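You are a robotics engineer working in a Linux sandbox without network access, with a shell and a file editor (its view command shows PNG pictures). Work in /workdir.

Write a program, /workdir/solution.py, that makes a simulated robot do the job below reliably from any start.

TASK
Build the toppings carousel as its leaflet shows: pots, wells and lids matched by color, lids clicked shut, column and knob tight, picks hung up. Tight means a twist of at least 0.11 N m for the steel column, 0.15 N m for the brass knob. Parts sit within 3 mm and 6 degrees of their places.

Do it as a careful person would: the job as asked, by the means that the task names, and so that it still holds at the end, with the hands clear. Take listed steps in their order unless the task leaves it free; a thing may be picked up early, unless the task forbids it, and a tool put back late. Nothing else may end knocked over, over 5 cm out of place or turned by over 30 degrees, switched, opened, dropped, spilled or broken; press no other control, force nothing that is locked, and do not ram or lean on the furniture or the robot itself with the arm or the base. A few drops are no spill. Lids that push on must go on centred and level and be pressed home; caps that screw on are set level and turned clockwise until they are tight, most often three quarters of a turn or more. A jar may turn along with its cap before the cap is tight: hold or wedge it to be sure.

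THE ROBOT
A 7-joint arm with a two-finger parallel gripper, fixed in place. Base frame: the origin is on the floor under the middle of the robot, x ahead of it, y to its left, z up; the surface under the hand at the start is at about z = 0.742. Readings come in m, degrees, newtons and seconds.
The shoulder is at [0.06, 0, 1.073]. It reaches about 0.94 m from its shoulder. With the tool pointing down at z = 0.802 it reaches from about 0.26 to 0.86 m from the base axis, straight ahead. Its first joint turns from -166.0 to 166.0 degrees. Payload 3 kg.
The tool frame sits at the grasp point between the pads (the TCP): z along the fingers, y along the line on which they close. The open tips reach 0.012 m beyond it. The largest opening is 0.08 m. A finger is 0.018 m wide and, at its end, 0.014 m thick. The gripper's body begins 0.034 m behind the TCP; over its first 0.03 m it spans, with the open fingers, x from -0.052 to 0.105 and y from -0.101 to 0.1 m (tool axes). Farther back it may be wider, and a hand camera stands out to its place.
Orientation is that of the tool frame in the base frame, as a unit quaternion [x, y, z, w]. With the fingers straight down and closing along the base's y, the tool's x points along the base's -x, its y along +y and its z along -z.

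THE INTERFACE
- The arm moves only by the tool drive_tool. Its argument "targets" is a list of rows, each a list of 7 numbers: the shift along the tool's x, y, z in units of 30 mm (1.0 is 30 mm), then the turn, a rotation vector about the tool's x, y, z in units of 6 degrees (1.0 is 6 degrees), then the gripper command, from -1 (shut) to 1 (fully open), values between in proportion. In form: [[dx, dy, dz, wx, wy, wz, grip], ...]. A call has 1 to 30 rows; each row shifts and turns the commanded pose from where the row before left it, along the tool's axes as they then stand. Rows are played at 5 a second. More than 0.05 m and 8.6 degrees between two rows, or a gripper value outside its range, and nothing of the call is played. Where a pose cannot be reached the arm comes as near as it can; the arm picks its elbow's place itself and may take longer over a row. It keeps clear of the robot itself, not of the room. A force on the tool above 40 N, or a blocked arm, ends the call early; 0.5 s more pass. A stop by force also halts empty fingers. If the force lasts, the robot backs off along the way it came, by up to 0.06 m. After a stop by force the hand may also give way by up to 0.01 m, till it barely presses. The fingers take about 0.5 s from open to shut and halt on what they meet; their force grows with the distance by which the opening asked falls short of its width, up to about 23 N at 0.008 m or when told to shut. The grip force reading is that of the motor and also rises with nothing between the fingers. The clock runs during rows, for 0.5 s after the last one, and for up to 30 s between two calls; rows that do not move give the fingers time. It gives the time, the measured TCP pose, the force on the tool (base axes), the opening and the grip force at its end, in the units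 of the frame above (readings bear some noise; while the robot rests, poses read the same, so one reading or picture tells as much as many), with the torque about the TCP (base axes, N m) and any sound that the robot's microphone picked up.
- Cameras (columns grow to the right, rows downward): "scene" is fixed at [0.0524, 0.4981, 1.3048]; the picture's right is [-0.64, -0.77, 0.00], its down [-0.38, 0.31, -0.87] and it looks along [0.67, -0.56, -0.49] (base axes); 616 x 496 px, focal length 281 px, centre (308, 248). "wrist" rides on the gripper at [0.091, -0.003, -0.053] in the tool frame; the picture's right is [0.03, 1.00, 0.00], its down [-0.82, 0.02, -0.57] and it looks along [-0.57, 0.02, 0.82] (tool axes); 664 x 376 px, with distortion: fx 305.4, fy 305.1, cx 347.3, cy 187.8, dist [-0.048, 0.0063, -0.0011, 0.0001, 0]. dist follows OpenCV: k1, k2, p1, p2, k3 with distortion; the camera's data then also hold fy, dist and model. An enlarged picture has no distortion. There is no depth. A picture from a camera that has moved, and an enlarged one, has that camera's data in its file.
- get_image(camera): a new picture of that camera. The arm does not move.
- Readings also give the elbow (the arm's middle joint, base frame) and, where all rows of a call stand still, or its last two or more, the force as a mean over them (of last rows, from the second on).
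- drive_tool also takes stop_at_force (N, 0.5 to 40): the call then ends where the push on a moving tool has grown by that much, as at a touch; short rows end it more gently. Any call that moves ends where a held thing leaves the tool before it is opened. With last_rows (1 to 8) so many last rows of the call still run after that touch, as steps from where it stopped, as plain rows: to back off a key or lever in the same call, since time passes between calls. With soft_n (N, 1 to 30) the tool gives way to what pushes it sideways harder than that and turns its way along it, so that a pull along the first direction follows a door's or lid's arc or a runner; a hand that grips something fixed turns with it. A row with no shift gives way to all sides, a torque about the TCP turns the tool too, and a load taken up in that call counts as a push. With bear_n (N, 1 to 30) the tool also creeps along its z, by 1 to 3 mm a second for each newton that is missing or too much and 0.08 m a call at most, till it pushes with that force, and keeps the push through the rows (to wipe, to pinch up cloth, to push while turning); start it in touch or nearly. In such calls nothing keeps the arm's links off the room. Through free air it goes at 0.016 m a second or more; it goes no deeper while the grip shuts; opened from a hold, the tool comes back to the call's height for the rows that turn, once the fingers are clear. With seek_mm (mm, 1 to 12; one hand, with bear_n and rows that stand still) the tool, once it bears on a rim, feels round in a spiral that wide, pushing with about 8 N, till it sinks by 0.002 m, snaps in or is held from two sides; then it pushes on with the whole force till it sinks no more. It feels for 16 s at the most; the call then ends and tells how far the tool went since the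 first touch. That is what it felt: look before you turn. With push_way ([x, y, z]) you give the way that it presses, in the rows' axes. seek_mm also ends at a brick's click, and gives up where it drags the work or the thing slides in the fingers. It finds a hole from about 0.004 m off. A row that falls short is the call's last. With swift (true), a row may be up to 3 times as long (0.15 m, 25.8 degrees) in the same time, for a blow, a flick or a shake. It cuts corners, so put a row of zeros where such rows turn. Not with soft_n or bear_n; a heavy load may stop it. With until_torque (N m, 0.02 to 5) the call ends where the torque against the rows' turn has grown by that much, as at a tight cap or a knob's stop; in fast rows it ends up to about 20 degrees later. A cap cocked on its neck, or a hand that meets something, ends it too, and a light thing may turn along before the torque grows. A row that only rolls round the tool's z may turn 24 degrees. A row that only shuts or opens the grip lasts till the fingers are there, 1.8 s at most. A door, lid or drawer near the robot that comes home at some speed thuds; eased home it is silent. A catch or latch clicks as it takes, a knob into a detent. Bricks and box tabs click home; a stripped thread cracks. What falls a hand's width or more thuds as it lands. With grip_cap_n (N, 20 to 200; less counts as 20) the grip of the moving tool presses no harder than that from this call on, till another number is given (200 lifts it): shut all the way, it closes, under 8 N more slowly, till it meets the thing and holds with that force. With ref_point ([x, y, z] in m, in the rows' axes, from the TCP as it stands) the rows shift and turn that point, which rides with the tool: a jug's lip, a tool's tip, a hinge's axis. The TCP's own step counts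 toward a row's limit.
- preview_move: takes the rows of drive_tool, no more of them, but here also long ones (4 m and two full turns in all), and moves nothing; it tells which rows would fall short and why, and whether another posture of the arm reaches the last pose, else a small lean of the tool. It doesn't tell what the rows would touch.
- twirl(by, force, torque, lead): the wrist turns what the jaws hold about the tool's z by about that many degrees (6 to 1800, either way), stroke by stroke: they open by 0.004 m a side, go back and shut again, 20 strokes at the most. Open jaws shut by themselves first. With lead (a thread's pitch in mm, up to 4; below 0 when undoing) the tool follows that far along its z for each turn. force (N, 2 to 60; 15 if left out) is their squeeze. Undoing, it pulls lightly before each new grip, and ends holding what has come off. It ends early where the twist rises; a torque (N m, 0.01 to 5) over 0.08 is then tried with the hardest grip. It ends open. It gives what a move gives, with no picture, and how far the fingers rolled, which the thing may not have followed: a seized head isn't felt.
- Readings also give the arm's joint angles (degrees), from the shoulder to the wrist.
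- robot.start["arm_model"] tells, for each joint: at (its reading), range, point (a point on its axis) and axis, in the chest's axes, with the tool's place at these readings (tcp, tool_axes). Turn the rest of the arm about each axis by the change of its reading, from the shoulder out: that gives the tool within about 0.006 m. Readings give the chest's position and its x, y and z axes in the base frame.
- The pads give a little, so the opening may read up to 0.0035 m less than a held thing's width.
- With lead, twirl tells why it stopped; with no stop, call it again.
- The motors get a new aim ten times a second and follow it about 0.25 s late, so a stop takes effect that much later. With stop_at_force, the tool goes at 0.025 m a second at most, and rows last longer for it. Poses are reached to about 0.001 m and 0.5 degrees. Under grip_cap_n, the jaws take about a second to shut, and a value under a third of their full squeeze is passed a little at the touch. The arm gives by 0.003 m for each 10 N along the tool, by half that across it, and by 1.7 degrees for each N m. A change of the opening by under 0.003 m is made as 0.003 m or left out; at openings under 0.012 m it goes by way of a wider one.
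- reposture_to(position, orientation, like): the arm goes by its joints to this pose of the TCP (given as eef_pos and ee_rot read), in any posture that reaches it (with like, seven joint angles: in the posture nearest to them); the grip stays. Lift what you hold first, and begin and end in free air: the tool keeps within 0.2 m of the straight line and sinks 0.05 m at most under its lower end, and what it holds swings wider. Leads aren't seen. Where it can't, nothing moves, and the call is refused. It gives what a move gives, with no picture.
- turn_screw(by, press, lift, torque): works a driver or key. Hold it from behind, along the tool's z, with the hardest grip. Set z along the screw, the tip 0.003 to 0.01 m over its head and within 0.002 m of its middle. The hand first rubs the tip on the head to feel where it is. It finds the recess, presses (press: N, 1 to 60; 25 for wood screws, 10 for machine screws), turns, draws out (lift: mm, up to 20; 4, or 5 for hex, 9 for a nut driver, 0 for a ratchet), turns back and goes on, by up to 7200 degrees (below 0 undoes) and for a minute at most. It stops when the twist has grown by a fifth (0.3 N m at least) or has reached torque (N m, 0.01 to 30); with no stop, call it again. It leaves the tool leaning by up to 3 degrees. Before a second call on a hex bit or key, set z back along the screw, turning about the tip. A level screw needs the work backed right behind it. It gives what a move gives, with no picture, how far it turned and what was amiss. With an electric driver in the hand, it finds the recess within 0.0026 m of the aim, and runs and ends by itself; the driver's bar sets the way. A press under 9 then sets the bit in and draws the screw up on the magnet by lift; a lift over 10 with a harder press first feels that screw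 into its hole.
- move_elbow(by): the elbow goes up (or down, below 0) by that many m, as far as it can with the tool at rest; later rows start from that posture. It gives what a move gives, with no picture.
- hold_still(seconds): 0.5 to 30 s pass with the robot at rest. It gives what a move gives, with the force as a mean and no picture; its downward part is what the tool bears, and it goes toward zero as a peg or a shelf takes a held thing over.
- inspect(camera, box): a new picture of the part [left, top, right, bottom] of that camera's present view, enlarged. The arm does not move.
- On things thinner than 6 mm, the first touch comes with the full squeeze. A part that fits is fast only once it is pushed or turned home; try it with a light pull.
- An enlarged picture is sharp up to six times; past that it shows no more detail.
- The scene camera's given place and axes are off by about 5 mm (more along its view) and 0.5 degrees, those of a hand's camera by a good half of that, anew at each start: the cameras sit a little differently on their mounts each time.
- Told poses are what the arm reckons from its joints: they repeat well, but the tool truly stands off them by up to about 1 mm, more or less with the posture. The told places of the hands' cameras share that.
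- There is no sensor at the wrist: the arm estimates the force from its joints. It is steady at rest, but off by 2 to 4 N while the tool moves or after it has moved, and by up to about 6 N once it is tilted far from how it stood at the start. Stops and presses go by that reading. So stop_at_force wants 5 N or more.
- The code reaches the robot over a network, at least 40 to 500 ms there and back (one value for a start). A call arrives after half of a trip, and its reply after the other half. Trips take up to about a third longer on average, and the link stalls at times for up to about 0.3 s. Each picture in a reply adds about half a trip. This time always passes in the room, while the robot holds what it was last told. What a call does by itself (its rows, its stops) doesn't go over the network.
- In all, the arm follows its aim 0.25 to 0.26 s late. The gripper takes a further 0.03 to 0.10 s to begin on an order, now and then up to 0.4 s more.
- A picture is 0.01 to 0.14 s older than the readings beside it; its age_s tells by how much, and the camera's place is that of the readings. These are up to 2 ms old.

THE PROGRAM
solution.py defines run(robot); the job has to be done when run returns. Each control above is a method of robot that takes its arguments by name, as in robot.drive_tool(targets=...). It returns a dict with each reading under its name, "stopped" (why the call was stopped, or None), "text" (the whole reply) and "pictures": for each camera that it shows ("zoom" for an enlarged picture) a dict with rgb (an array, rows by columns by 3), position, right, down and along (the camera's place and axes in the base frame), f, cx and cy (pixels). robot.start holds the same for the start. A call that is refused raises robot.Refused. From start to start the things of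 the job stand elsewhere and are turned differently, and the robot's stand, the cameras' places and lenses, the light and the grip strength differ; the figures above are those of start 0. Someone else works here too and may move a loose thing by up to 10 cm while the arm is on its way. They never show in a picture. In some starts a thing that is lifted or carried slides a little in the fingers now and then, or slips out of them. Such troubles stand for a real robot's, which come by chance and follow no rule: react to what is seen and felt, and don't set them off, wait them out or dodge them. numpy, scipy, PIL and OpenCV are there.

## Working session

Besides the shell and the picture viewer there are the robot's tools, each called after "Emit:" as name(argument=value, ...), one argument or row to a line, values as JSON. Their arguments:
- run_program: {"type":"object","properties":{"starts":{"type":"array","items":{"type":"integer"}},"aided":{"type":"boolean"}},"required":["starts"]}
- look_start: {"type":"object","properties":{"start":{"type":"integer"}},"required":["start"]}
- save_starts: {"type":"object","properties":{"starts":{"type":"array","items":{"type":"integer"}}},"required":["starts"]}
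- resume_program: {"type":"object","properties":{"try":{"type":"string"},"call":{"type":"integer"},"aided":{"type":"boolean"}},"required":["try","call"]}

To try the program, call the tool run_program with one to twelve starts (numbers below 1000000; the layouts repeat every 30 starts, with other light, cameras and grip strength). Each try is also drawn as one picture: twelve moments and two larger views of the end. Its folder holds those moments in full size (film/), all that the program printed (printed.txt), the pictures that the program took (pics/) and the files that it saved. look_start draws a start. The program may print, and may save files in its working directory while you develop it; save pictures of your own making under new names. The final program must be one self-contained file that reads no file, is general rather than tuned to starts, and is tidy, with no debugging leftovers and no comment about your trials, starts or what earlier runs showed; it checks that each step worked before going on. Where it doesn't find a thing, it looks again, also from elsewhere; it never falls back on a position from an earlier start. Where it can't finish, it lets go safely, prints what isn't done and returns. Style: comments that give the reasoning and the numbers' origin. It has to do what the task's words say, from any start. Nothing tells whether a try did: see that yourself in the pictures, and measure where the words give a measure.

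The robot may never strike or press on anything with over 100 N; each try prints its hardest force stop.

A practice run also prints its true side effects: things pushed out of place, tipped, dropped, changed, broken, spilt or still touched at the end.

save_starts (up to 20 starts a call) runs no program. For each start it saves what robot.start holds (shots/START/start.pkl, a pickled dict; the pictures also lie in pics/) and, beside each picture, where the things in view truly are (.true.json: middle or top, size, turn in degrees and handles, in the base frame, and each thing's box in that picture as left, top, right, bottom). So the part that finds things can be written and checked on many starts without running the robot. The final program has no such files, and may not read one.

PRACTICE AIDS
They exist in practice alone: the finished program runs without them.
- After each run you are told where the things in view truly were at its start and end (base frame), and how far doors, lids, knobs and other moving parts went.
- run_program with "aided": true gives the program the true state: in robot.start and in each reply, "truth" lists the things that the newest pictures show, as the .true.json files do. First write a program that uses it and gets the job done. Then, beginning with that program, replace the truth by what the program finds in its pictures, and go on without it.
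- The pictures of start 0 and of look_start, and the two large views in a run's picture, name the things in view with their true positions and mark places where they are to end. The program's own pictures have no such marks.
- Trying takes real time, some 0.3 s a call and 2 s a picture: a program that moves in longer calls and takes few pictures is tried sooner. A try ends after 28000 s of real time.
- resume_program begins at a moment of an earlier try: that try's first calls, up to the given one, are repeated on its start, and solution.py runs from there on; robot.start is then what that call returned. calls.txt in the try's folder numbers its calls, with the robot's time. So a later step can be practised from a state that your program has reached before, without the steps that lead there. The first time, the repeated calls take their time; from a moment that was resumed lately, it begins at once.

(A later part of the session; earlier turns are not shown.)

Emit:
run_program(
  starts=[6828,13818,14108,15219,16330,17441,18552,19663,20774,21885,22996,24109],
)

```text
start 6828: the program ran to its end; ended at 1368 s after 791 calls; force stops 0; side effects: none; picture: runs/047_start6828/film.png
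truly, at the start (base frame, m): carousel base middle [0.387, 0.265, 0.783], turned -154.0 degrees; brass ring middle [0.53, 0.133, 0.752], turned -65.0 degrees; bamboo turntable middle [0.484, 0.646, 0.763], turned 50.0 degrees; pick hanger middle [0.555, 0.462, 0.754], turned -44.0 degrees; red topping pot middle [0.303, 0.435, 0.772], turned 53.0 degrees; blue topping pot middle [0.188, 0.627, 0.772], turned -11.0 degrees; green topping pot middle [0.404, 0.511, 0.772], turned 52.0 degrees; yellow topping pot middle [0.297, 0.555, 0.772], turned -146.0 degrees; purple topping pot middle [0.249, 0.496, 0.772], turned -67.0 degrees; fruit pick middle [0.747, 0.434, 0.797], turned 85.0 degrees; fruit pick middle [0.776, 0.396, 0.797], turned 51.0 degrees; fruit pick middle [0.804, 0.359, 0.797], turned -144.0 degrees; steel column middle [0.664, 0.537, 0.804], turned 159.0 degrees; brass knob middle [0.487, 0.434, 0.759], turned -1.0 degrees; red pot lid middle [0.73, 0.208, 0.753], turned -155.0 degrees; blue pot lid middle [0.547, 0.192, 0.753], turned 33.0 degrees
truly, at the end (base frame, m): bamboo turntable middle [0.389, 0.265, 0.792], turned -1.0 degrees; pick hanger middle [0.387, 0.265, 0.907], turned -34.0 degrees; red topping pot middle [0.387, 0.201, 0.808], turned 24.0 degrees; blue topping pot middle [0.448, 0.244, 0.808], turned 61.0 degrees; green topping pot middle [0.426, 0.315, 0.808], turned -180.0 degrees; yellow topping pot middle [0.351, 0.317, 0.808], turned -16.0 degrees; purple topping pot middle [0.328, 0.246, 0.808], turned -88.0 degrees; fruit pick middle [0.374, 0.245, 0.897], turned 44.0 degrees; fruit pick middle [0.412, 0.264, 0.897], turned 143.0 degrees; fruit pick middle [0.378, 0.285, 0.897], turned -101.0 degrees; steel column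 middle [0.387, 0.265, 0.868], turned 142.0 degrees; brass knob middle [0.387, 0.265, 0.928], turned -68.0 degrees; red pot lid middle [0.387, 0.201, 0.833], turned -129.0 degrees; blue pot lid middle [0.448, 0.244, 0.833], turned 70.0 degrees; green pot lid middle [0.426, 0.315, 0.833], turned 47.0 degrees; yellow pot lid middle [0.351, 0.317, 0.833], turned 1.0 degrees
The carousel is built.

start 13818: the program ran to its end; ended at 1432 s after 754 calls; force stops 0; side effects: none; picture: runs/047_start13818/film.png
truly, at the start (base frame, m): carousel base middle [0.388, 0.265, 0.783], turned -154.0 degrees; brass ring middle [0.53, 0.133, 0.752], turned -65.0 degrees; bamboo turntable middle [0.484, 0.646, 0.763], turned 50.0 degrees; pick hanger middle [0.555, 0.462, 0.754], turned -44.0 degrees; red topping pot middle [0.303, 0.434, 0.772], turned 53.0 degrees; blue topping pot middle [0.188, 0.627, 0.772], turned -11.0 degrees; green topping pot middle [0.404, 0.511, 0.772], turned 52.0 degrees; yellow topping pot middle [0.297, 0.555, 0.772], turned -146.0 degrees; purple topping pot middle [0.249, 0.496, 0.772], turned -67.0 degrees; fruit pick middle [0.747, 0.434, 0.797], turned 85.0 degrees; fruit pick middle [0.776, 0.396, 0.797], turned 51.0 degrees; fruit pick middle [0.804, 0.358, 0.797], turned -144.0 degrees; steel column middle [0.664, 0.537, 0.804], turned 159.0 degrees; brass knob middle [0.487, 0.434, 0.759], turned -1.0 degrees; red pot lid middle [0.73, 0.208, 0.753], turned -155.0 degrees; blue pot lid middle [0.547, 0.192, 0.753], turned 33.0 degrees
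truly, at the end (base frame, m): bamboo turntable middle [0.388, 0.265, 0.792], turned 17.0 degrees; pick hanger middle [0.387, 0.264, 0.907], turned -58.0 degrees; red topping pot middle [0.406, 0.204, 0.808], turned 35.0 degrees; blue topping pot middle [0.451, 0.264, 0.808], turned 79.0 degrees; green topping pot middle [0.408, 0.323, 0.808], turned 175.0 degrees; yellow topping pot middle [0.337, 0.301, 0.808], turned 4.0 degrees; purple topping pot middle [0.336, 0.228, 0.808], turned -51.0 degrees; fruit pick middle [0.367, 0.252, 0.897], turned 45.0 degrees; fruit pick middle [0.408, 0.253, 0.897], turned 128.0 degrees; fruit pick middle [0.386, 0.287, 0.897], turned -125.0 degrees; steel column middle [0.387, 0.264, 0.868], turned 140.0 degrees; brass knob middle [0.387, 0.264, 0.928], turned -125.0 degrees; red pot lid middle [0.406, 0.204, 0.833], turned -161.0 degrees; blue pot lid middle [0.451, 0.264, 0.833], turned 47.0 degrees; green pot lid middle [0.408, 0.323, 0.833], turned 58.0 degrees; yellow pot lid middle [0.337, 0.301, 0.833], turned 152.0 degrees
Mishap: the knob is not where it was.
The carousel is built.

start 14108: the program ran to its end; ended at 1310 s after 758 calls; force stops 0; side effects: none; picture: runs/047_start14108/film.png
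truly, at the start (base frame, m): carousel base middle [0.338, 0.403, 0.772], turned -128.0 degrees; brass ring middle [0.7, 0.401, 0.744], turned 38.0 degrees; bamboo turntable middle [0.262, 0.817, 0.754], turned -131.0 degrees; pick hanger middle [0.635, 0.313, 0.746], turned 66.0 degrees; red topping pot middle [0.276, 0.608, 0.762], turned 51.0 degrees; blue topping pot middle [0.146, 0.627, 0.762], turned 43.0 degrees; green topping pot middle [0.053, 0.474, 0.762], turned -143.0 degrees; yellow topping pot middle [0.087, 0.704, 0.762], turned -159.0 degrees; purple topping pot middle [0.264, 0.541, 0.762], turned 151.0 degrees; fruit pick middle [0.582, 0.549, 0.785], turned 0.0 degrees; fruit pick middle [0.61, 0.516, 0.785], turned 19.0 degrees; fruit pick middle [0.638, 0.483, 0.785], turned -93.0 degrees; steel column middle [0.523, 0.626, 0.791], turned 175.0 degrees; brass knob middle [0.379, 0.58, 0.75], turned 91.0 degrees; red pot lid middle [0.508, 0.324, 0.745], turned -79.0 degrees; blue pot lid middle [0.333, 0.271, 0.745], turned 20.0 degrees
truly, at the end (base frame, m): bamboo turntable middle [0.338, 0.402, 0.78], turned -112.0 degrees; pick hanger middle [0.339, 0.403, 0.885], turned 91.0 degrees; red topping pot middle [0.285, 0.423, 0.795], turned -169.0 degrees; blue topping pot middle [0.302, 0.358, 0.795], turned 76.0 degrees; yellow topping pot middle [0.395, 0.416, 0.795], turned -113.0 degrees; purple topping pot middle [0.342, 0.46, 0.795], turned 174.0 degrees; fruit pick middle [0.361, 0.403, 0.876], turned 109.0 degrees; fruit pick middle [0.329, 0.421, 0.876], turned -37.0 degrees; fruit pick middle [0.329, 0.386, 0.876], turned 35.0 degrees; steel column middle [0.339, 0.403, 0.849], turned 13.0 degrees; brass knob middle [0.339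, 0.403, 0.904], turned -7.0 degrees; red pot lid middle [0.285, 0.423, 0.817], turned 141.0 degrees; blue pot lid middle [0.302, 0.358, 0.817], turned 74.0 degrees; yellow pot lid middle [0.395, 0.416, 0.817], turned 120.0 degrees; purple pot lid middle [0.342, 0.46, 0.817], turned -170.0 degrees; pick block middle [0.61, 0.516, 0.765], turned -50.0 degrees
Mishap: it slipped out of the fingers.
The carousel is built.

start 15219: the program ran to its end; ended at 1543 s after 750 calls; force stops 0; side effects: none; picture: runs/047_start15219/film.png
truly, at the start (base frame, m): carousel base middle [0.543, 0.082, 0.771], turned -79.0 degrees; brass ring middle [0.736, -0.033, 0.744], turned 34.0 degrees; bamboo turntable middle [0.816, 0.274, 0.753], turned -19.0 degrees; pick hanger middle [0.565, -0.021, 0.746], turned -110.0 degrees; red topping pot middle [0.704, 0.345, 0.762], turned 55.0 degrees; blue topping pot middle [0.505, 0.231, 0.762], turned 96.0 degrees; green topping pot middle [0.555, 0.302, 0.762], turned -29.0 degrees; yellow topping pot middle [0.617, 0.436, 0.762], turned -180.0 degrees; purple topping pot middle [0.628, 0.252, 0.762], turned 160.0 degrees; fruit pick middle [0.818, -0.155, 0.784], turned 175.0 degrees; fruit pick middle [0.819, -0.197, 0.784], turned 73.0 degrees; fruit pick middle [0.82, -0.239, 0.784], turned -23.0 degrees; steel column middle [0.857, 0.118, 0.79], turned 67.0 degrees; brass knob middle [0.653, 0.076, 0.75], turned -87.0 degrees; red pot lid middle [0.645, -0.362, 0.744], turned 19.0 degrees; blue pot lid middle [0.588, -0.125, 0.744], turned -72.0 degrees
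truly, at the end (base frame, m): bamboo turntable middle [0.543, 0.081, 0.779], turned -58.0 degrees; pick hanger middle [0.542, 0.082, 0.882], turned -28.0 degrees; red topping pot middle [0.496, 0.052, 0.793], turned 25.0 degrees; blue topping pot middle [0.556, 0.027, 0.793], turned -145.0 degrees; green topping pot middle [0.599, 0.078, 0.793], turned -29.0 degrees; yellow topping pot middle [0.563, 0.133, 0.793], turned -66.0 degrees; purple topping pot middle [0.5, 0.117, 0.793], turned 174.0 degrees; fruit pick middle [0.564, 0.083, 0.873], turned -56.0 degrees; fruit pick middle [0.532, 0.1, 0.873], turned 100.0 degrees; fruit pick middle [0.532, 0.063, 0.873], turned -64.0 degrees; steel column middle [0.543, 0.082, 0.847], turned -111.0 degrees; brass knob middle [0.543, 0.082, 0.9], turned -8.0 degrees; red pot lid middle [0.496, 0.052, 0.815], turned 89.0 degrees; blue pot lid middle [0.556, 0.027, 0.815], turned 3.0 degrees; green pot lid middle [0.599, 0.078, 0.815], turned -21.0 degrees; yellow pot lid middle [0.563, 0.133, 0.815], turned 93.0 degrees
The carousel is built.

start 16330: the program ran to its end; ended at 1504 s after 707 calls; force stops 0; side effects: none; picture: runs/047_start16330/film.png
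truly, at the start (base frame, m): carousel base middle [0.549, 0.121, 0.779], turned 80.0 degrees; brass ring middle [0.609, -0.072, 0.751], turned 127.0 degrees; bamboo turntable middle [0.747, 0.279, 0.761], turned -78.0 degrees; pick hanger middle [0.672, -0.243, 0.753], turned 85.0 degrees; red topping pot middle [0.421, 0.313, 0.77], turned -150.0 degrees; blue topping pot middle [0.457, 0.14, 0.77], turned -67.0 degrees; green topping pot middle [0.401, 0.25, 0.77], turned 69.0 degrees; yellow topping pot middle [0.604, 0.319, 0.77], turned -155.0 degrees; purple topping pot middle [0.583, 0.251, 0.77], turned 81.0 degrees; fruit pick middle [0.781, -0.106, 0.792], turned 0.0 degrees; fruit pick middle [0.788, -0.149, 0.792], turned -153.0 degrees; fruit pick middle [0.795, -0.192, 0.792], turned -170.0 degrees; steel column middle [0.661, 0.108, 0.799], turned 85.0 degrees; brass knob middle [0.741, 0.144, 0.757], turned 172.0 degrees; red pot lid middle [0.379, -0.266, 0.752], turned 103.0 degrees; blue pot lid middle [0.499, -0.249, 0.752], turned 169.0 degrees
truly, at the end (base frame, m): bamboo turntable middle [0.549, 0.12, 0.788], turned -87.0 degrees; pick hanger middle [0.548, 0.121, 0.893], turned 119.0 degrees; red topping pot middle [0.492, 0.117, 0.802], turned -141.0 degrees; blue topping pot middle [0.533, 0.065, 0.802], turned -45.0 degrees; green topping pot middle [0.598, 0.089, 0.802], turned 178.0 degrees; yellow topping pot middle [0.593, 0.158, 0.802], turned -149.0 degrees; purple topping pot middle [0.527, 0.175, 0.802], turned -179.0 degrees; fruit pick middle [0.566, 0.131, 0.884], turned -8.0 degrees; fruit pick middle [0.548, 0.099, 0.884], turned 34.0 degrees; fruit pick middle [0.53, 0.132, 0.884], turned 116.0 degrees; steel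 column middle [0.549, 0.121, 0.857], turned -94.0 degrees; brass knob middle [0.549, 0.121, 0.912], turned -129.0 degrees; red pot lid middle [0.492, 0.117, 0.825], turned 180.0 degrees; blue pot lid middle [0.533, 0.065, 0.825], turned -139.0 degrees; green pot lid middle [0.598, 0.089, 0.825], turned -93.0 degrees; yellow pot lid middle [0.593, 0.158, 0.825], turned 81.0 degrees
The carousel is built.

start 17441: the program ran to its end; ended at 1930 s after 981 calls; force stops 0; side effects: none; picture: runs/047_start17441/film.png
truly, at the start (base frame, m): carousel base middle [0.632, 0.227, 0.78], turned -88.0 degrees; brass ring middle [0.581, -0.054, 0.75], turned 152.0 degrees; bamboo turntable middle [0.718, 0.482, 0.76], turned -59.0 degrees; pick hanger middle [0.508, 0.226, 0.752], turned -1.0 degrees; red topping pot middle [0.493, 0.547, 0.769], turned -91.0 degrees; blue topping pot middle [0.379, 0.374, 0.769], turned 104.0 degrees; green topping pot middle [0.555, 0.382, 0.769], turned -77.0 degrees; yellow topping pot middle [0.585, 0.49, 0.769], turned -61.0 degrees; purple topping pot middle [0.476, 0.391, 0.769], turned 114.0 degrees; fruit pick middle [0.719, 0.07, 0.793], turned -56.0 degrees; fruit pick middle [0.718, 0.025, 0.793], turned -29.0 degrees; fruit pick middle [0.716, -0.021, 0.793], turned 108.0 degrees; steel column middle [0.735, 0.223, 0.8], turned 75.0 degrees; brass knob middle [0.763, 0.314, 0.756], turned -173.0 degrees; red pot lid middle [0.425, 0.167, 0.751], turned 63.0 degrees; blue pot lid middle [0.791, -0.08, 0.751], turned -167.0 degrees
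truly, at the end (base frame, m): carousel base middle [0.637, 0.224, 0.78], turned -91.0 degrees; bamboo turntable middle [0.638, 0.223, 0.788], turned -87.0 degrees; pick hanger middle [0.637, 0.225, 0.899], turned -15.0 degrees; red topping pot middle [0.578, 0.22, 0.803], turned -140.0 degrees; blue topping pot middle [0.622, 0.165, 0.803], turned 132.0 degrees; green topping pot middle [0.687, 0.191, 0.803], turned 34.0 degrees; yellow topping pot middle [0.685, 0.261, 0.803], turned 3.0 degrees; purple topping pot middle [0.615, 0.28, 0.803], turned -110.0 degrees; fruit pick middle [0.631, 0.202, 0.889], turned -97.0 degrees; fruit pick middle [0.623, 0.239, 0.889], turned -39.0 degrees; fruit pick middle [0.66, 0.23, 0.889], turned -132.0 degrees; steel column middle [0.637, 0.224, 0.861], turned -58.0 degrees; brass knob middle [0.637, 0.224, 0.919], turned -141.0 degrees; red pot lid middle [0.578, 0.22, 0.827], turned -11.0 degrees; blue pot lid middle [0.622, 0.165, 0.827], turned -154.0 degrees; green pot lid middle [0.687, 0.191, 0.827], turned 71.0 degrees
Mishap: the purple lid does not go in.
The carousel is built.

start 18552: the program ran to its end; ended at 1429 s after 736 calls; force stops 0; side effects: none; picture: runs/047_start18552/film.png
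truly, at the start (base frame, m): carousel base middle [0.482, 0.288, 0.772], turned 120.0 degrees; brass ring middle [0.531, 0.154, 0.741], turned 28.0 degrees; bamboo turntable middle [0.762, 0.466, 0.752], turned -86.0 degrees; pick hanger middle [0.664, 0.158, 0.744], turned 174.0 degrees; red topping pot middle [0.502, 0.465, 0.761], turned -113.0 degrees; blue topping pot middle [0.317, 0.337, 0.761], turned 146.0 degrees; green topping pot middle [0.606, 0.494, 0.761], turned -81.0 degrees; yellow topping pot middle [0.519, 0.561, 0.761], turned -135.0 degrees; purple topping pot middle [0.53, 0.401, 0.761], turned 87.0 degrees; fruit pick middle [0.734, 0.079, 0.786], turned 45.0 degrees; fruit pick middle [0.767, 0.046, 0.786], turned -94.0 degrees; fruit pick middle [0.8, 0.012, 0.786], turned -35.0 degrees; steel column middle [0.775, 0.243, 0.793], turned 77.0 degrees; brass knob middle [0.698, 0.258, 0.748], turned 49.0 degrees; red pot lid middle [0.444, 0.102, 0.742], turned -18.0 degrees; blue pot lid middle [0.56, -0.08, 0.742], turned -28.0 degrees
truly, at the end (base frame, m): bamboo turntable middle [0.485, 0.288, 0.781], turned -133.0 degrees; pick hanger middle [0.486, 0.289, 0.896], turned -166.0 degrees; red topping pot middle [0.44, 0.332, 0.797], turned -140.0 degrees; blue topping pot middle [0.431, 0.26, 0.797], turned 162.0 degrees; green topping pot middle [0.497, 0.228, 0.797], turned -98.0 degrees; yellow topping pot middle [0.549, 0.281, 0.797], turned -58.0 degrees; purple topping pot middle [0.513, 0.346, 0.797], turned -104.0 degrees; fruit pick middle [0.509, 0.283, 0.886], turned -162.0 degrees; fruit pick middle [0.482, 0.312, 0.886], turned -129.0 degrees; fruit pick middle [0.469, 0.272, 0.886], turned -65.0 degrees; steel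 column middle [0.486, 0.289, 0.857], turned -49.0 degrees; brass knob middle [0.486, 0.289, 0.917], turned 54.0 degrees; red pot lid middle [0.44, 0.332, 0.822], turned 143.0 degrees; blue pot lid middle [0.431, 0.26, 0.822], turned 33.0 degrees; green pot lid middle [0.497, 0.228, 0.822], turned -22.0 degrees; yellow pot lid middle [0.549, 0.281, 0.822], turned -178.0 degrees
The carousel is built.

start 19663: the program ran to its end; ended at 1280 s after 716 calls; force stops 0; side effects: none; picture: runs/047_start19663/film.png
truly, at the start (base frame, m): carousel base middle [0.655, 0.046, 0.766], turned 9.0 degrees; brass ring middle [0.656, -0.075, 0.737], turned -97.0 degrees; bamboo turntable middle [0.797, 0.323, 0.747], turned -108.0 degrees; pick hanger middle [0.357, 0.054, 0.739], turned 179.0 degrees; red topping pot middle [0.623, 0.173, 0.756], turned -65.0 degrees; blue topping pot middle [0.509, 0.277, 0.756], turned 98.0 degrees; green topping pot middle [0.478, 0.133, 0.756], turned 64.0 degrees; yellow topping pot middle [0.566, 0.358, 0.756], turned -29.0 degrees; purple topping pot middle [0.381, 0.346, 0.756], turned 80.0 degrees; fruit pick middle [0.709, -0.268, 0.778], turned 121.0 degrees; fruit pick middle [0.686, -0.305, 0.778], turned 41.0 degrees; fruit pick middle [0.664, -0.341, 0.778], turned -79.0 degrees; steel column middle [0.727, -0.137, 0.785], turned 67.0 degrees; brass knob middle [0.799, 0.063, 0.743], turned -42.0 degrees; red pot lid middle [0.384, -0.179, 0.738], turned -167.0 degrees; blue pot lid middle [0.483, 0.043, 0.738], turned -31.0 degrees
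truly, at the end (base frame, m): bamboo turntable middle [0.653, 0.045, 0.774], turned -142.0 degrees; pick hanger middle [0.654, 0.046, 0.879], turned -156.0 degrees; red topping pot middle [0.619, 0.091, 0.788], turned -146.0 degrees; blue topping pot middle [0.601, 0.027, 0.788], turned 128.0 degrees; green topping pot middle [0.655, -0.011, 0.788], turned 156.0 degrees; yellow topping pot middle [0.709, 0.029, 0.788], turned -9.0 degrees; purple topping pot middle [0.686, 0.094, 0.788], turned 119.0 degrees; fruit pick middle [0.676, 0.044, 0.87], turned -175.0 degrees; fruit pick middle [0.646, 0.066, 0.87], turned 35.0 degrees; fruit pick middle [0.642, 0.029, 0.87], turned 77.0 degrees; steel column middle [0.654, 0.046, 0.843], turned -168.0 degrees; brass knob middle [0.654, 0.046, 0.898], turned 161.0 degrees; red pot lid middle [0.619, 0.091, 0.811], turned 55.0 degrees; blue pot lid middle [0.601, 0.027, 0.812], turned -53.0 degrees; green pot lid middle [0.655, -0.011, 0.811], turned 68.0 degrees; yellow pot lid middle [0.709, 0.029, 0.811], turned -138.0 degrees
Mishap: the turntable is stuck.
The carousel is built.

start 20774: the program ran to its end; ended at 1334 s after 727 calls; force stops 0; side effects: none; picture: runs/047_start20774/film.png
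truly, at the start (base frame, m): carousel base middle [0.547, 0.127, 0.778], turned 120.0 degrees; brass ring middle [0.616, -0.162, 0.748], turned -100.0 degrees; bamboo turntable middle [0.79, 0.357, 0.758], turned -52.0 degrees; pick hanger middle [0.567, -0.038, 0.75], turned -132.0 degrees; red topping pot middle [0.503, 0.389, 0.768], turned 78.0 degrees; blue topping pot middle [0.623, 0.413, 0.768], turned 86.0 degrees; green topping pot middle [0.52, 0.241, 0.768], turned -138.0 degrees; yellow topping pot middle [0.506, 0.462, 0.768], turned 99.0 degrees; purple topping pot middle [0.628, 0.274, 0.768], turned 90.0 degrees; fruit pick middle [0.806, -0.043, 0.792], turned 113.0 degrees; fruit pick middle [0.798, -0.088, 0.792], turned -5.0 degrees; fruit pick middle [0.789, -0.133, 0.792], turned 177.0 degrees; steel column middle [0.826, 0.096, 0.799], turned 69.0 degrees; brass knob middle [0.805, 0.232, 0.754], turned -10.0 degrees; red pot lid middle [0.401, -0.016, 0.749], turned 143.0 degrees; blue pot lid middle [0.721, 0.072, 0.749], turned 19.0 degrees
truly, at the end (base frame, m): bamboo turntable middle [0.551, 0.132, 0.787], turned -96.0 degrees; pick hanger middle [0.551, 0.134, 0.9], turned -110.0 degrees; red topping pot middle [0.49, 0.139, 0.803], turned 33.0 degrees; blue topping pot middle [0.526, 0.077, 0.803], turned 136.0 degrees; green topping pot middle [0.596, 0.09, 0.803], turned -52.0 degrees; yellow topping pot middle [0.605, 0.163, 0.803], turned 139.0 degrees; purple topping pot middle [0.538, 0.193, 0.803], turned -155.0 degrees; fruit pick middle [0.53, 0.141, 0.89], turned -125.0 degrees; fruit pick middle [0.567, 0.147, 0.89], turned 2.0 degrees; fruit pick middle [0.555, 0.11, 0.89], turned 145.0 degrees; steel column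 middle [0.551, 0.133, 0.861], turned 128.0 degrees; brass knob middle [0.551, 0.133, 0.92], turned 26.0 degrees; red pot lid middle [0.49, 0.139, 0.827], turned 17.0 degrees; blue pot lid middle [0.526, 0.077, 0.827], turned -22.0 degrees; green pot lid middle [0.596, 0.09, 0.827], turned 160.0 degrees; yellow pot lid middle [0.605, 0.163, 0.827], turned -15.0 degrees
The carousel is built.

start 21885: the program ran to its end; ended at 1445 s after 783 calls; force stops 1, the hardest at 40 N; side effects: none; picture: runs/047_start21885/film.png
truly, at the start (base frame, m): carousel base middle [0.564, 0.206, 0.769], turned -74.0 degrees; brass ring middle [0.604, -0.099, 0.741], turned 159.0 degrees; bamboo turntable middle [0.737, 0.538, 0.751], turned 4.0 degrees; pick hanger middle [0.564, 0.051, 0.743], turned -163.0 degrees; red topping pot middle [0.579, 0.409, 0.759], turned -138.0 degrees; blue topping pot middle [0.545, 0.486, 0.759], turned 6.0 degrees; green topping pot middle [0.428, 0.408, 0.759], turned 148.0 degrees; yellow topping pot middle [0.403, 0.328, 0.759], turned 171.0 degrees; purple topping pot middle [0.522, 0.36, 0.759], turned -57.0 degrees; fruit pick middle [0.679, -0.053, 0.782], turned 31.0 degrees; fruit pick middle [0.688, -0.095, 0.782], turned 104.0 degrees; fruit pick middle [0.697, -0.137, 0.782], turned 65.0 degrees; steel column middle [0.708, 0.063, 0.788], turned 59.0 degrees; brass knob middle [0.67, 0.247, 0.747], turned 6.0 degrees; red pot lid middle [0.75, 0.128, 0.742], turned 161.0 degrees; blue pot lid middle [0.466, -0.09, 0.742], turned 3.0 degrees
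truly, at the end (base frame, m): bamboo turntable middle [0.565, 0.205, 0.777], turned -10.0 degrees; pick hanger middle [0.564, 0.206, 0.882], turned -138.0 degrees; red topping pot middle [0.554, 0.15, 0.792], turned -168.0 degrees; blue topping pot middle [0.614, 0.179, 0.792], turned 147.0 degrees; green topping pot middle [0.605, 0.245, 0.792], turned 178.0 degrees; purple topping pot middle [0.508, 0.197, 0.792], turned -28.0 degrees; fruit pick middle [0.557, 0.186, 0.873], turned -1.0 degrees; fruit pick middle [0.551, 0.223, 0.873], turned 76.0 degrees; fruit pick middle [0.585, 0.211, 0.873], turned -82.0 degrees; steel column middle [0.564, 0.206, 0.846], turned 75.0 degrees; brass knob middle [0.564, 0.206, 0.901], turned -87.0 degrees; red pot lid middle [0.554, 0.15, 0.814], turned 151.0 degrees; blue pot lid middle [0.614, 0.179, 0.814], turned 99.0 degrees; green pot lid middle [0.605, 0.245, 0.814], turned 84.0 degrees; yellow pot lid middle [0.539, 0.257, 0.814], turned -44.0 degrees; purple pot lid middle [0.508, 0.197, 0.814], turned 112.0 degrees
Mishap: the turntable is not where it was.
The carousel is built.

start 22996: the program ran to its end; ended at 1393 s after 735 calls; force stops 0; side effects: none; picture: runs/047_start22996/film.png
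truly, at the start (base frame, m): carousel base middle [0.597, -0.315, 0.774], turned -110.0 degrees; brass ring middle [0.513, -0.369, 0.746], turned 60.0 degrees; bamboo turntable middle [0.896, -0.208, 0.756], turned 136.0 degrees; pick hanger middle [0.41, -0.459, 0.748], turned -109.0 degrees; red topping pot middle [0.777, -0.098, 0.764], turned -88.0 degrees; blue topping pot middle [0.717, -0.109, 0.764], turned -156.0 degrees; green topping pot middle [0.554, -0.057, 0.764], turned -99.0 degrees; yellow topping pot middle [0.758, 0.044, 0.764], turned -180.0 degrees; purple topping pot middle [0.63, -0.155, 0.764], turned 55.0 degrees; fruit pick middle [0.593, -0.484, 0.786], turned 115.0 degrees; fruit pick middle [0.578, -0.523, 0.786], turned -79.0 degrees; fruit pick middle [0.564, -0.562, 0.786], turned -166.0 degrees; steel column middle [0.683, -0.364, 0.792], turned 89.0 degrees; brass knob middle [0.753, -0.349, 0.752], turned 110.0 degrees; red pot lid middle [0.462, -0.648, 0.747], turned -142.0 degrees; blue pot lid middle [0.415, -0.208, 0.747], turned -84.0 degrees
truly, at the end (base frame, m): bamboo turntable middle [0.598, -0.314, 0.782], turned 113.0 degrees; pick hanger middle [0.599, -0.315, 0.883], turned -103.0 degrees; red topping pot middle [0.648, -0.293, 0.796], turned 52.0 degrees; blue topping pot middle [0.592, -0.26, 0.796], turned 20.0 degrees; green topping pot middle [0.545, -0.303, 0.796], turned -62.0 degrees; yellow topping pot middle [0.57, -0.362, 0.796], turned -172.0 degrees; purple topping pot middle [0.635, -0.356, 0.796], turned -123.0 degrees; fruit pick middle [0.613, -0.301, 0.875], turned 83.0 degrees; fruit pick middle [0.578, -0.311, 0.875], turned 40.0 degrees; fruit pick middle [0.605, -0.335, 0.875], turned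 144.0 degrees; steel column middle [0.598, -0.316, 0.849], turned 152.0 degrees; brass knob middle [0.598, -0.316, 0.902], turned -84.0 degrees; red pot lid middle [0.648, -0.293, 0.817], turned -62.0 degrees; blue pot lid middle [0.592, -0.26, 0.817], turned 175.0 degrees; green pot lid middle [0.545, -0.303, 0.817], turned 72.0 degrees; yellow pot lid middle [0.57, -0.362, 0.817], turned -79.0 degrees
Mishap: it slipped out of the fingers.
The carousel is built.

start 24109: the program ran to its end; ended at 1549 s after 726 calls; force stops 0; side effects: none; picture: runs/047_start24109/film.png
truly, at the start (base frame, m): carousel base middle [0.589, 0.202, 0.777], turned -66.0 degrees; brass ring middle [0.497, 0.124, 0.749], turned -163.0 degrees; bamboo turntable middle [0.789, 0.442, 0.759], turned -63.0 degrees; pick hanger middle [0.672, -0.04, 0.751], turned 73.0 degrees; red topping pot middle [0.517, 0.382, 0.767], turned 115.0 degrees; blue topping pot middle [0.616, 0.358, 0.767], turned 97.0 degrees; green topping pot middle [0.613, 0.439, 0.767], turned 138.0 degrees; yellow topping pot middle [0.382, 0.266, 0.767], turned -72.0 degrees; purple topping pot middle [0.576, 0.567, 0.767], turned 97.0 degrees; fruit pick middle [0.84, -0.048, 0.79], turned -158.0 degrees; fruit pick middle [0.855, -0.089, 0.79], turned -21.0 degrees; fruit pick middle [0.87, -0.129, 0.79], turned -8.0 degrees; steel column middle [0.787, 0.183, 0.797], turned 69.0 degrees; brass knob middle [0.751, 0.283, 0.755], turned -87.0 degrees; red pot lid middle [0.419, -0.117, 0.75], turned 167.0 degrees; blue pot lid middle [0.701, 0.023, 0.75], turned -126.0 degrees
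truly, at the end (base frame, m): bamboo turntable middle [0.588, 0.2, 0.786], turned -47.0 degrees; pick hanger middle [0.588, 0.201, 0.891], turned 77.0 degrees; red topping pot middle [0.546, 0.162, 0.8], turned 76.0 degrees; blue topping pot middle [0.611, 0.148, 0.8], turned 179.0 degrees; green topping pot middle [0.645, 0.207, 0.8], turned -158.0 degrees; yellow topping pot middle [0.598, 0.257, 0.8], turned 69.0 degrees; purple topping pot middle [0.537, 0.229, 0.8], turned 20.0 degrees; fruit pick middle [0.608, 0.196, 0.882], turned -157.0 degrees; fruit pick middle [0.581, 0.222, 0.882], turned -51.0 degrees; fruit pick middle [0.573, 0.185, 0.882], turned 98.0 degrees; steel column middle [0.587, 0.201, 0.855], turned -145.0 degrees; brass knob middle [0.587, 0.201, 0.91], turned -114.0 degrees; red pot lid middle [0.546, 0.162, 0.823], turned 102.0 degrees; blue pot lid middle [0.611, 0.148, 0.823], turned -122.0 degrees; green pot lid middle [0.645, 0.207, 0.823], turned 28.0 degrees; yellow pot lid middle [0.598, 0.257, 0.823], turned -160.0 degrees
The carousel is built.
```

View /workdir/runs/047_start17441/film.png

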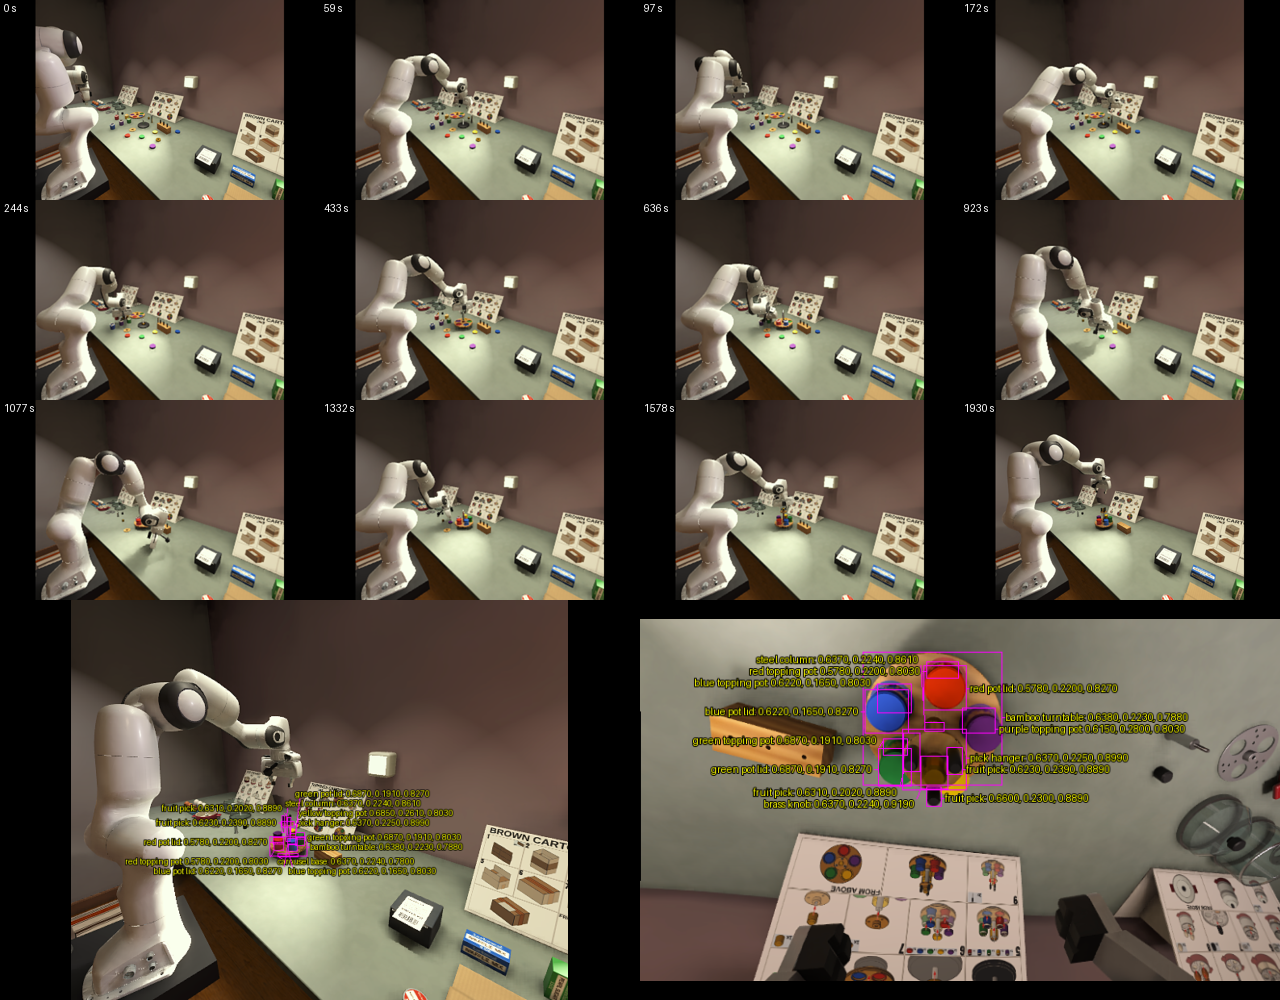

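```bash
cd /workdir; ls runs/047_start17441 runs/047_start17441/film; ls runs/047_start17441/pics | tail -12; tail -30 runs/047_start17441/calls.txt | cut -c1-220; for d in runs/047_*; do echo $d; grep -ci thud $d/calls.txt; grep -ci click $d/calls.txt; done
```

```text
runs/047_start17441:
calls.txt
film
film.png
pics
printed.txt
solution.py

runs/047_start17441/film:
00_0s.png
01_59s.png
02_97s.png
03_172s.png
04_244s.png
05_433s.png
06_636s.png
07_923s.png
08_1077s.png
09_1332s.png
10_1578s.png
11_1930s.png
976_zoom.json
976_zoom.png
979_zoom.json
979_zoom.png
980_zoom.json
980_zoom.png
985_zoom.json
985_zoom.png
990_zoom.json
990_zoom.png
994_zoom.json
994_zoom.png
952 1884.3 s inspect
953 1885.4 s inspect
954 1888.3 s drive_tool
955 1888.8 s inspect
956 1890.0 s inspect
957 1892.7 s drive_tool
958 1893.1 s inspect
959 1894.3 s inspect
960 1897.1 s drive_tool
961 1897.6 s inspect
962 1898.8 s inspect
963 1901.7 s drive_tool
964 1902.1 s inspect
965 1903.3 s inspect
966 1906.2 s drive_tool
967 1906.7 s inspect
968 1907.9 s inspect
969 1912.7 s drive_tool
970 1913.1 s inspect
971 1914.2 s inspect
972 1917.0 s drive_tool
973 1917.4 s inspect
974 1918.6 s inspect
975 1921.2 s drive_tool
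976 1921.6 s inspect
977 1922.7 s inspect
978 1924.5 s drive_tool
979 1925.9 s drive_tool
980 1928.2 s drive_tool
981 1929.8 s reposture_to
runs/047_start13818
0
0
runs/047_start14108
0
0
runs/047_start15219
0
0
runs/047_start16330
0
0
runs/047_start17441
0
0
runs/047_start18552
0
0
runs/047_start19663
0
0
runs/047_start20774
0
0
runs/047_start21885
0
0
runs/047_start22996
0
0
runs/047_start24109
0
0
runs/047_start6828
0
0
```

```bash
cd /workdir && cat > dev/endm.py <<'E'
import sys,glob,os
from PIL import Image, ImageDraw
runs=sorted(glob.glob('runs/%s*'%sys.argv[1]),key=lambda d:int(d.split('start')[1]))
a,b=int(sys.argv[2]),int(sys.argv[3])
runs=runs[a:b]
N=6;S=250
M=Image.new('RGB',(N*S,len(runs)*S))
for r,d in enumerate(runs):
    ps=sorted(glob.glob(d+'/pics/*.png'),key=lambda p:int(os.path.basename(p).split('_')[0]))[-N:]
    for c,p in enumerate(ps):
        im=Image.open(p).convert('RGB'); im.thumbnail((S,S))
        M.paste(im,(c*S,r*S)); ImageDraw.Draw(M).text((c*S+3,r*S+3),d.split('start')[1]+' '+os.path.basename(p)[:4],fill=(255,255,0))
M.save('/tmp/a%d.png'%a)
E
python3 dev/endm.py 047_ 0 6; python3 dev/endm.py 047_ 6 12
```

```text
(no output)
```

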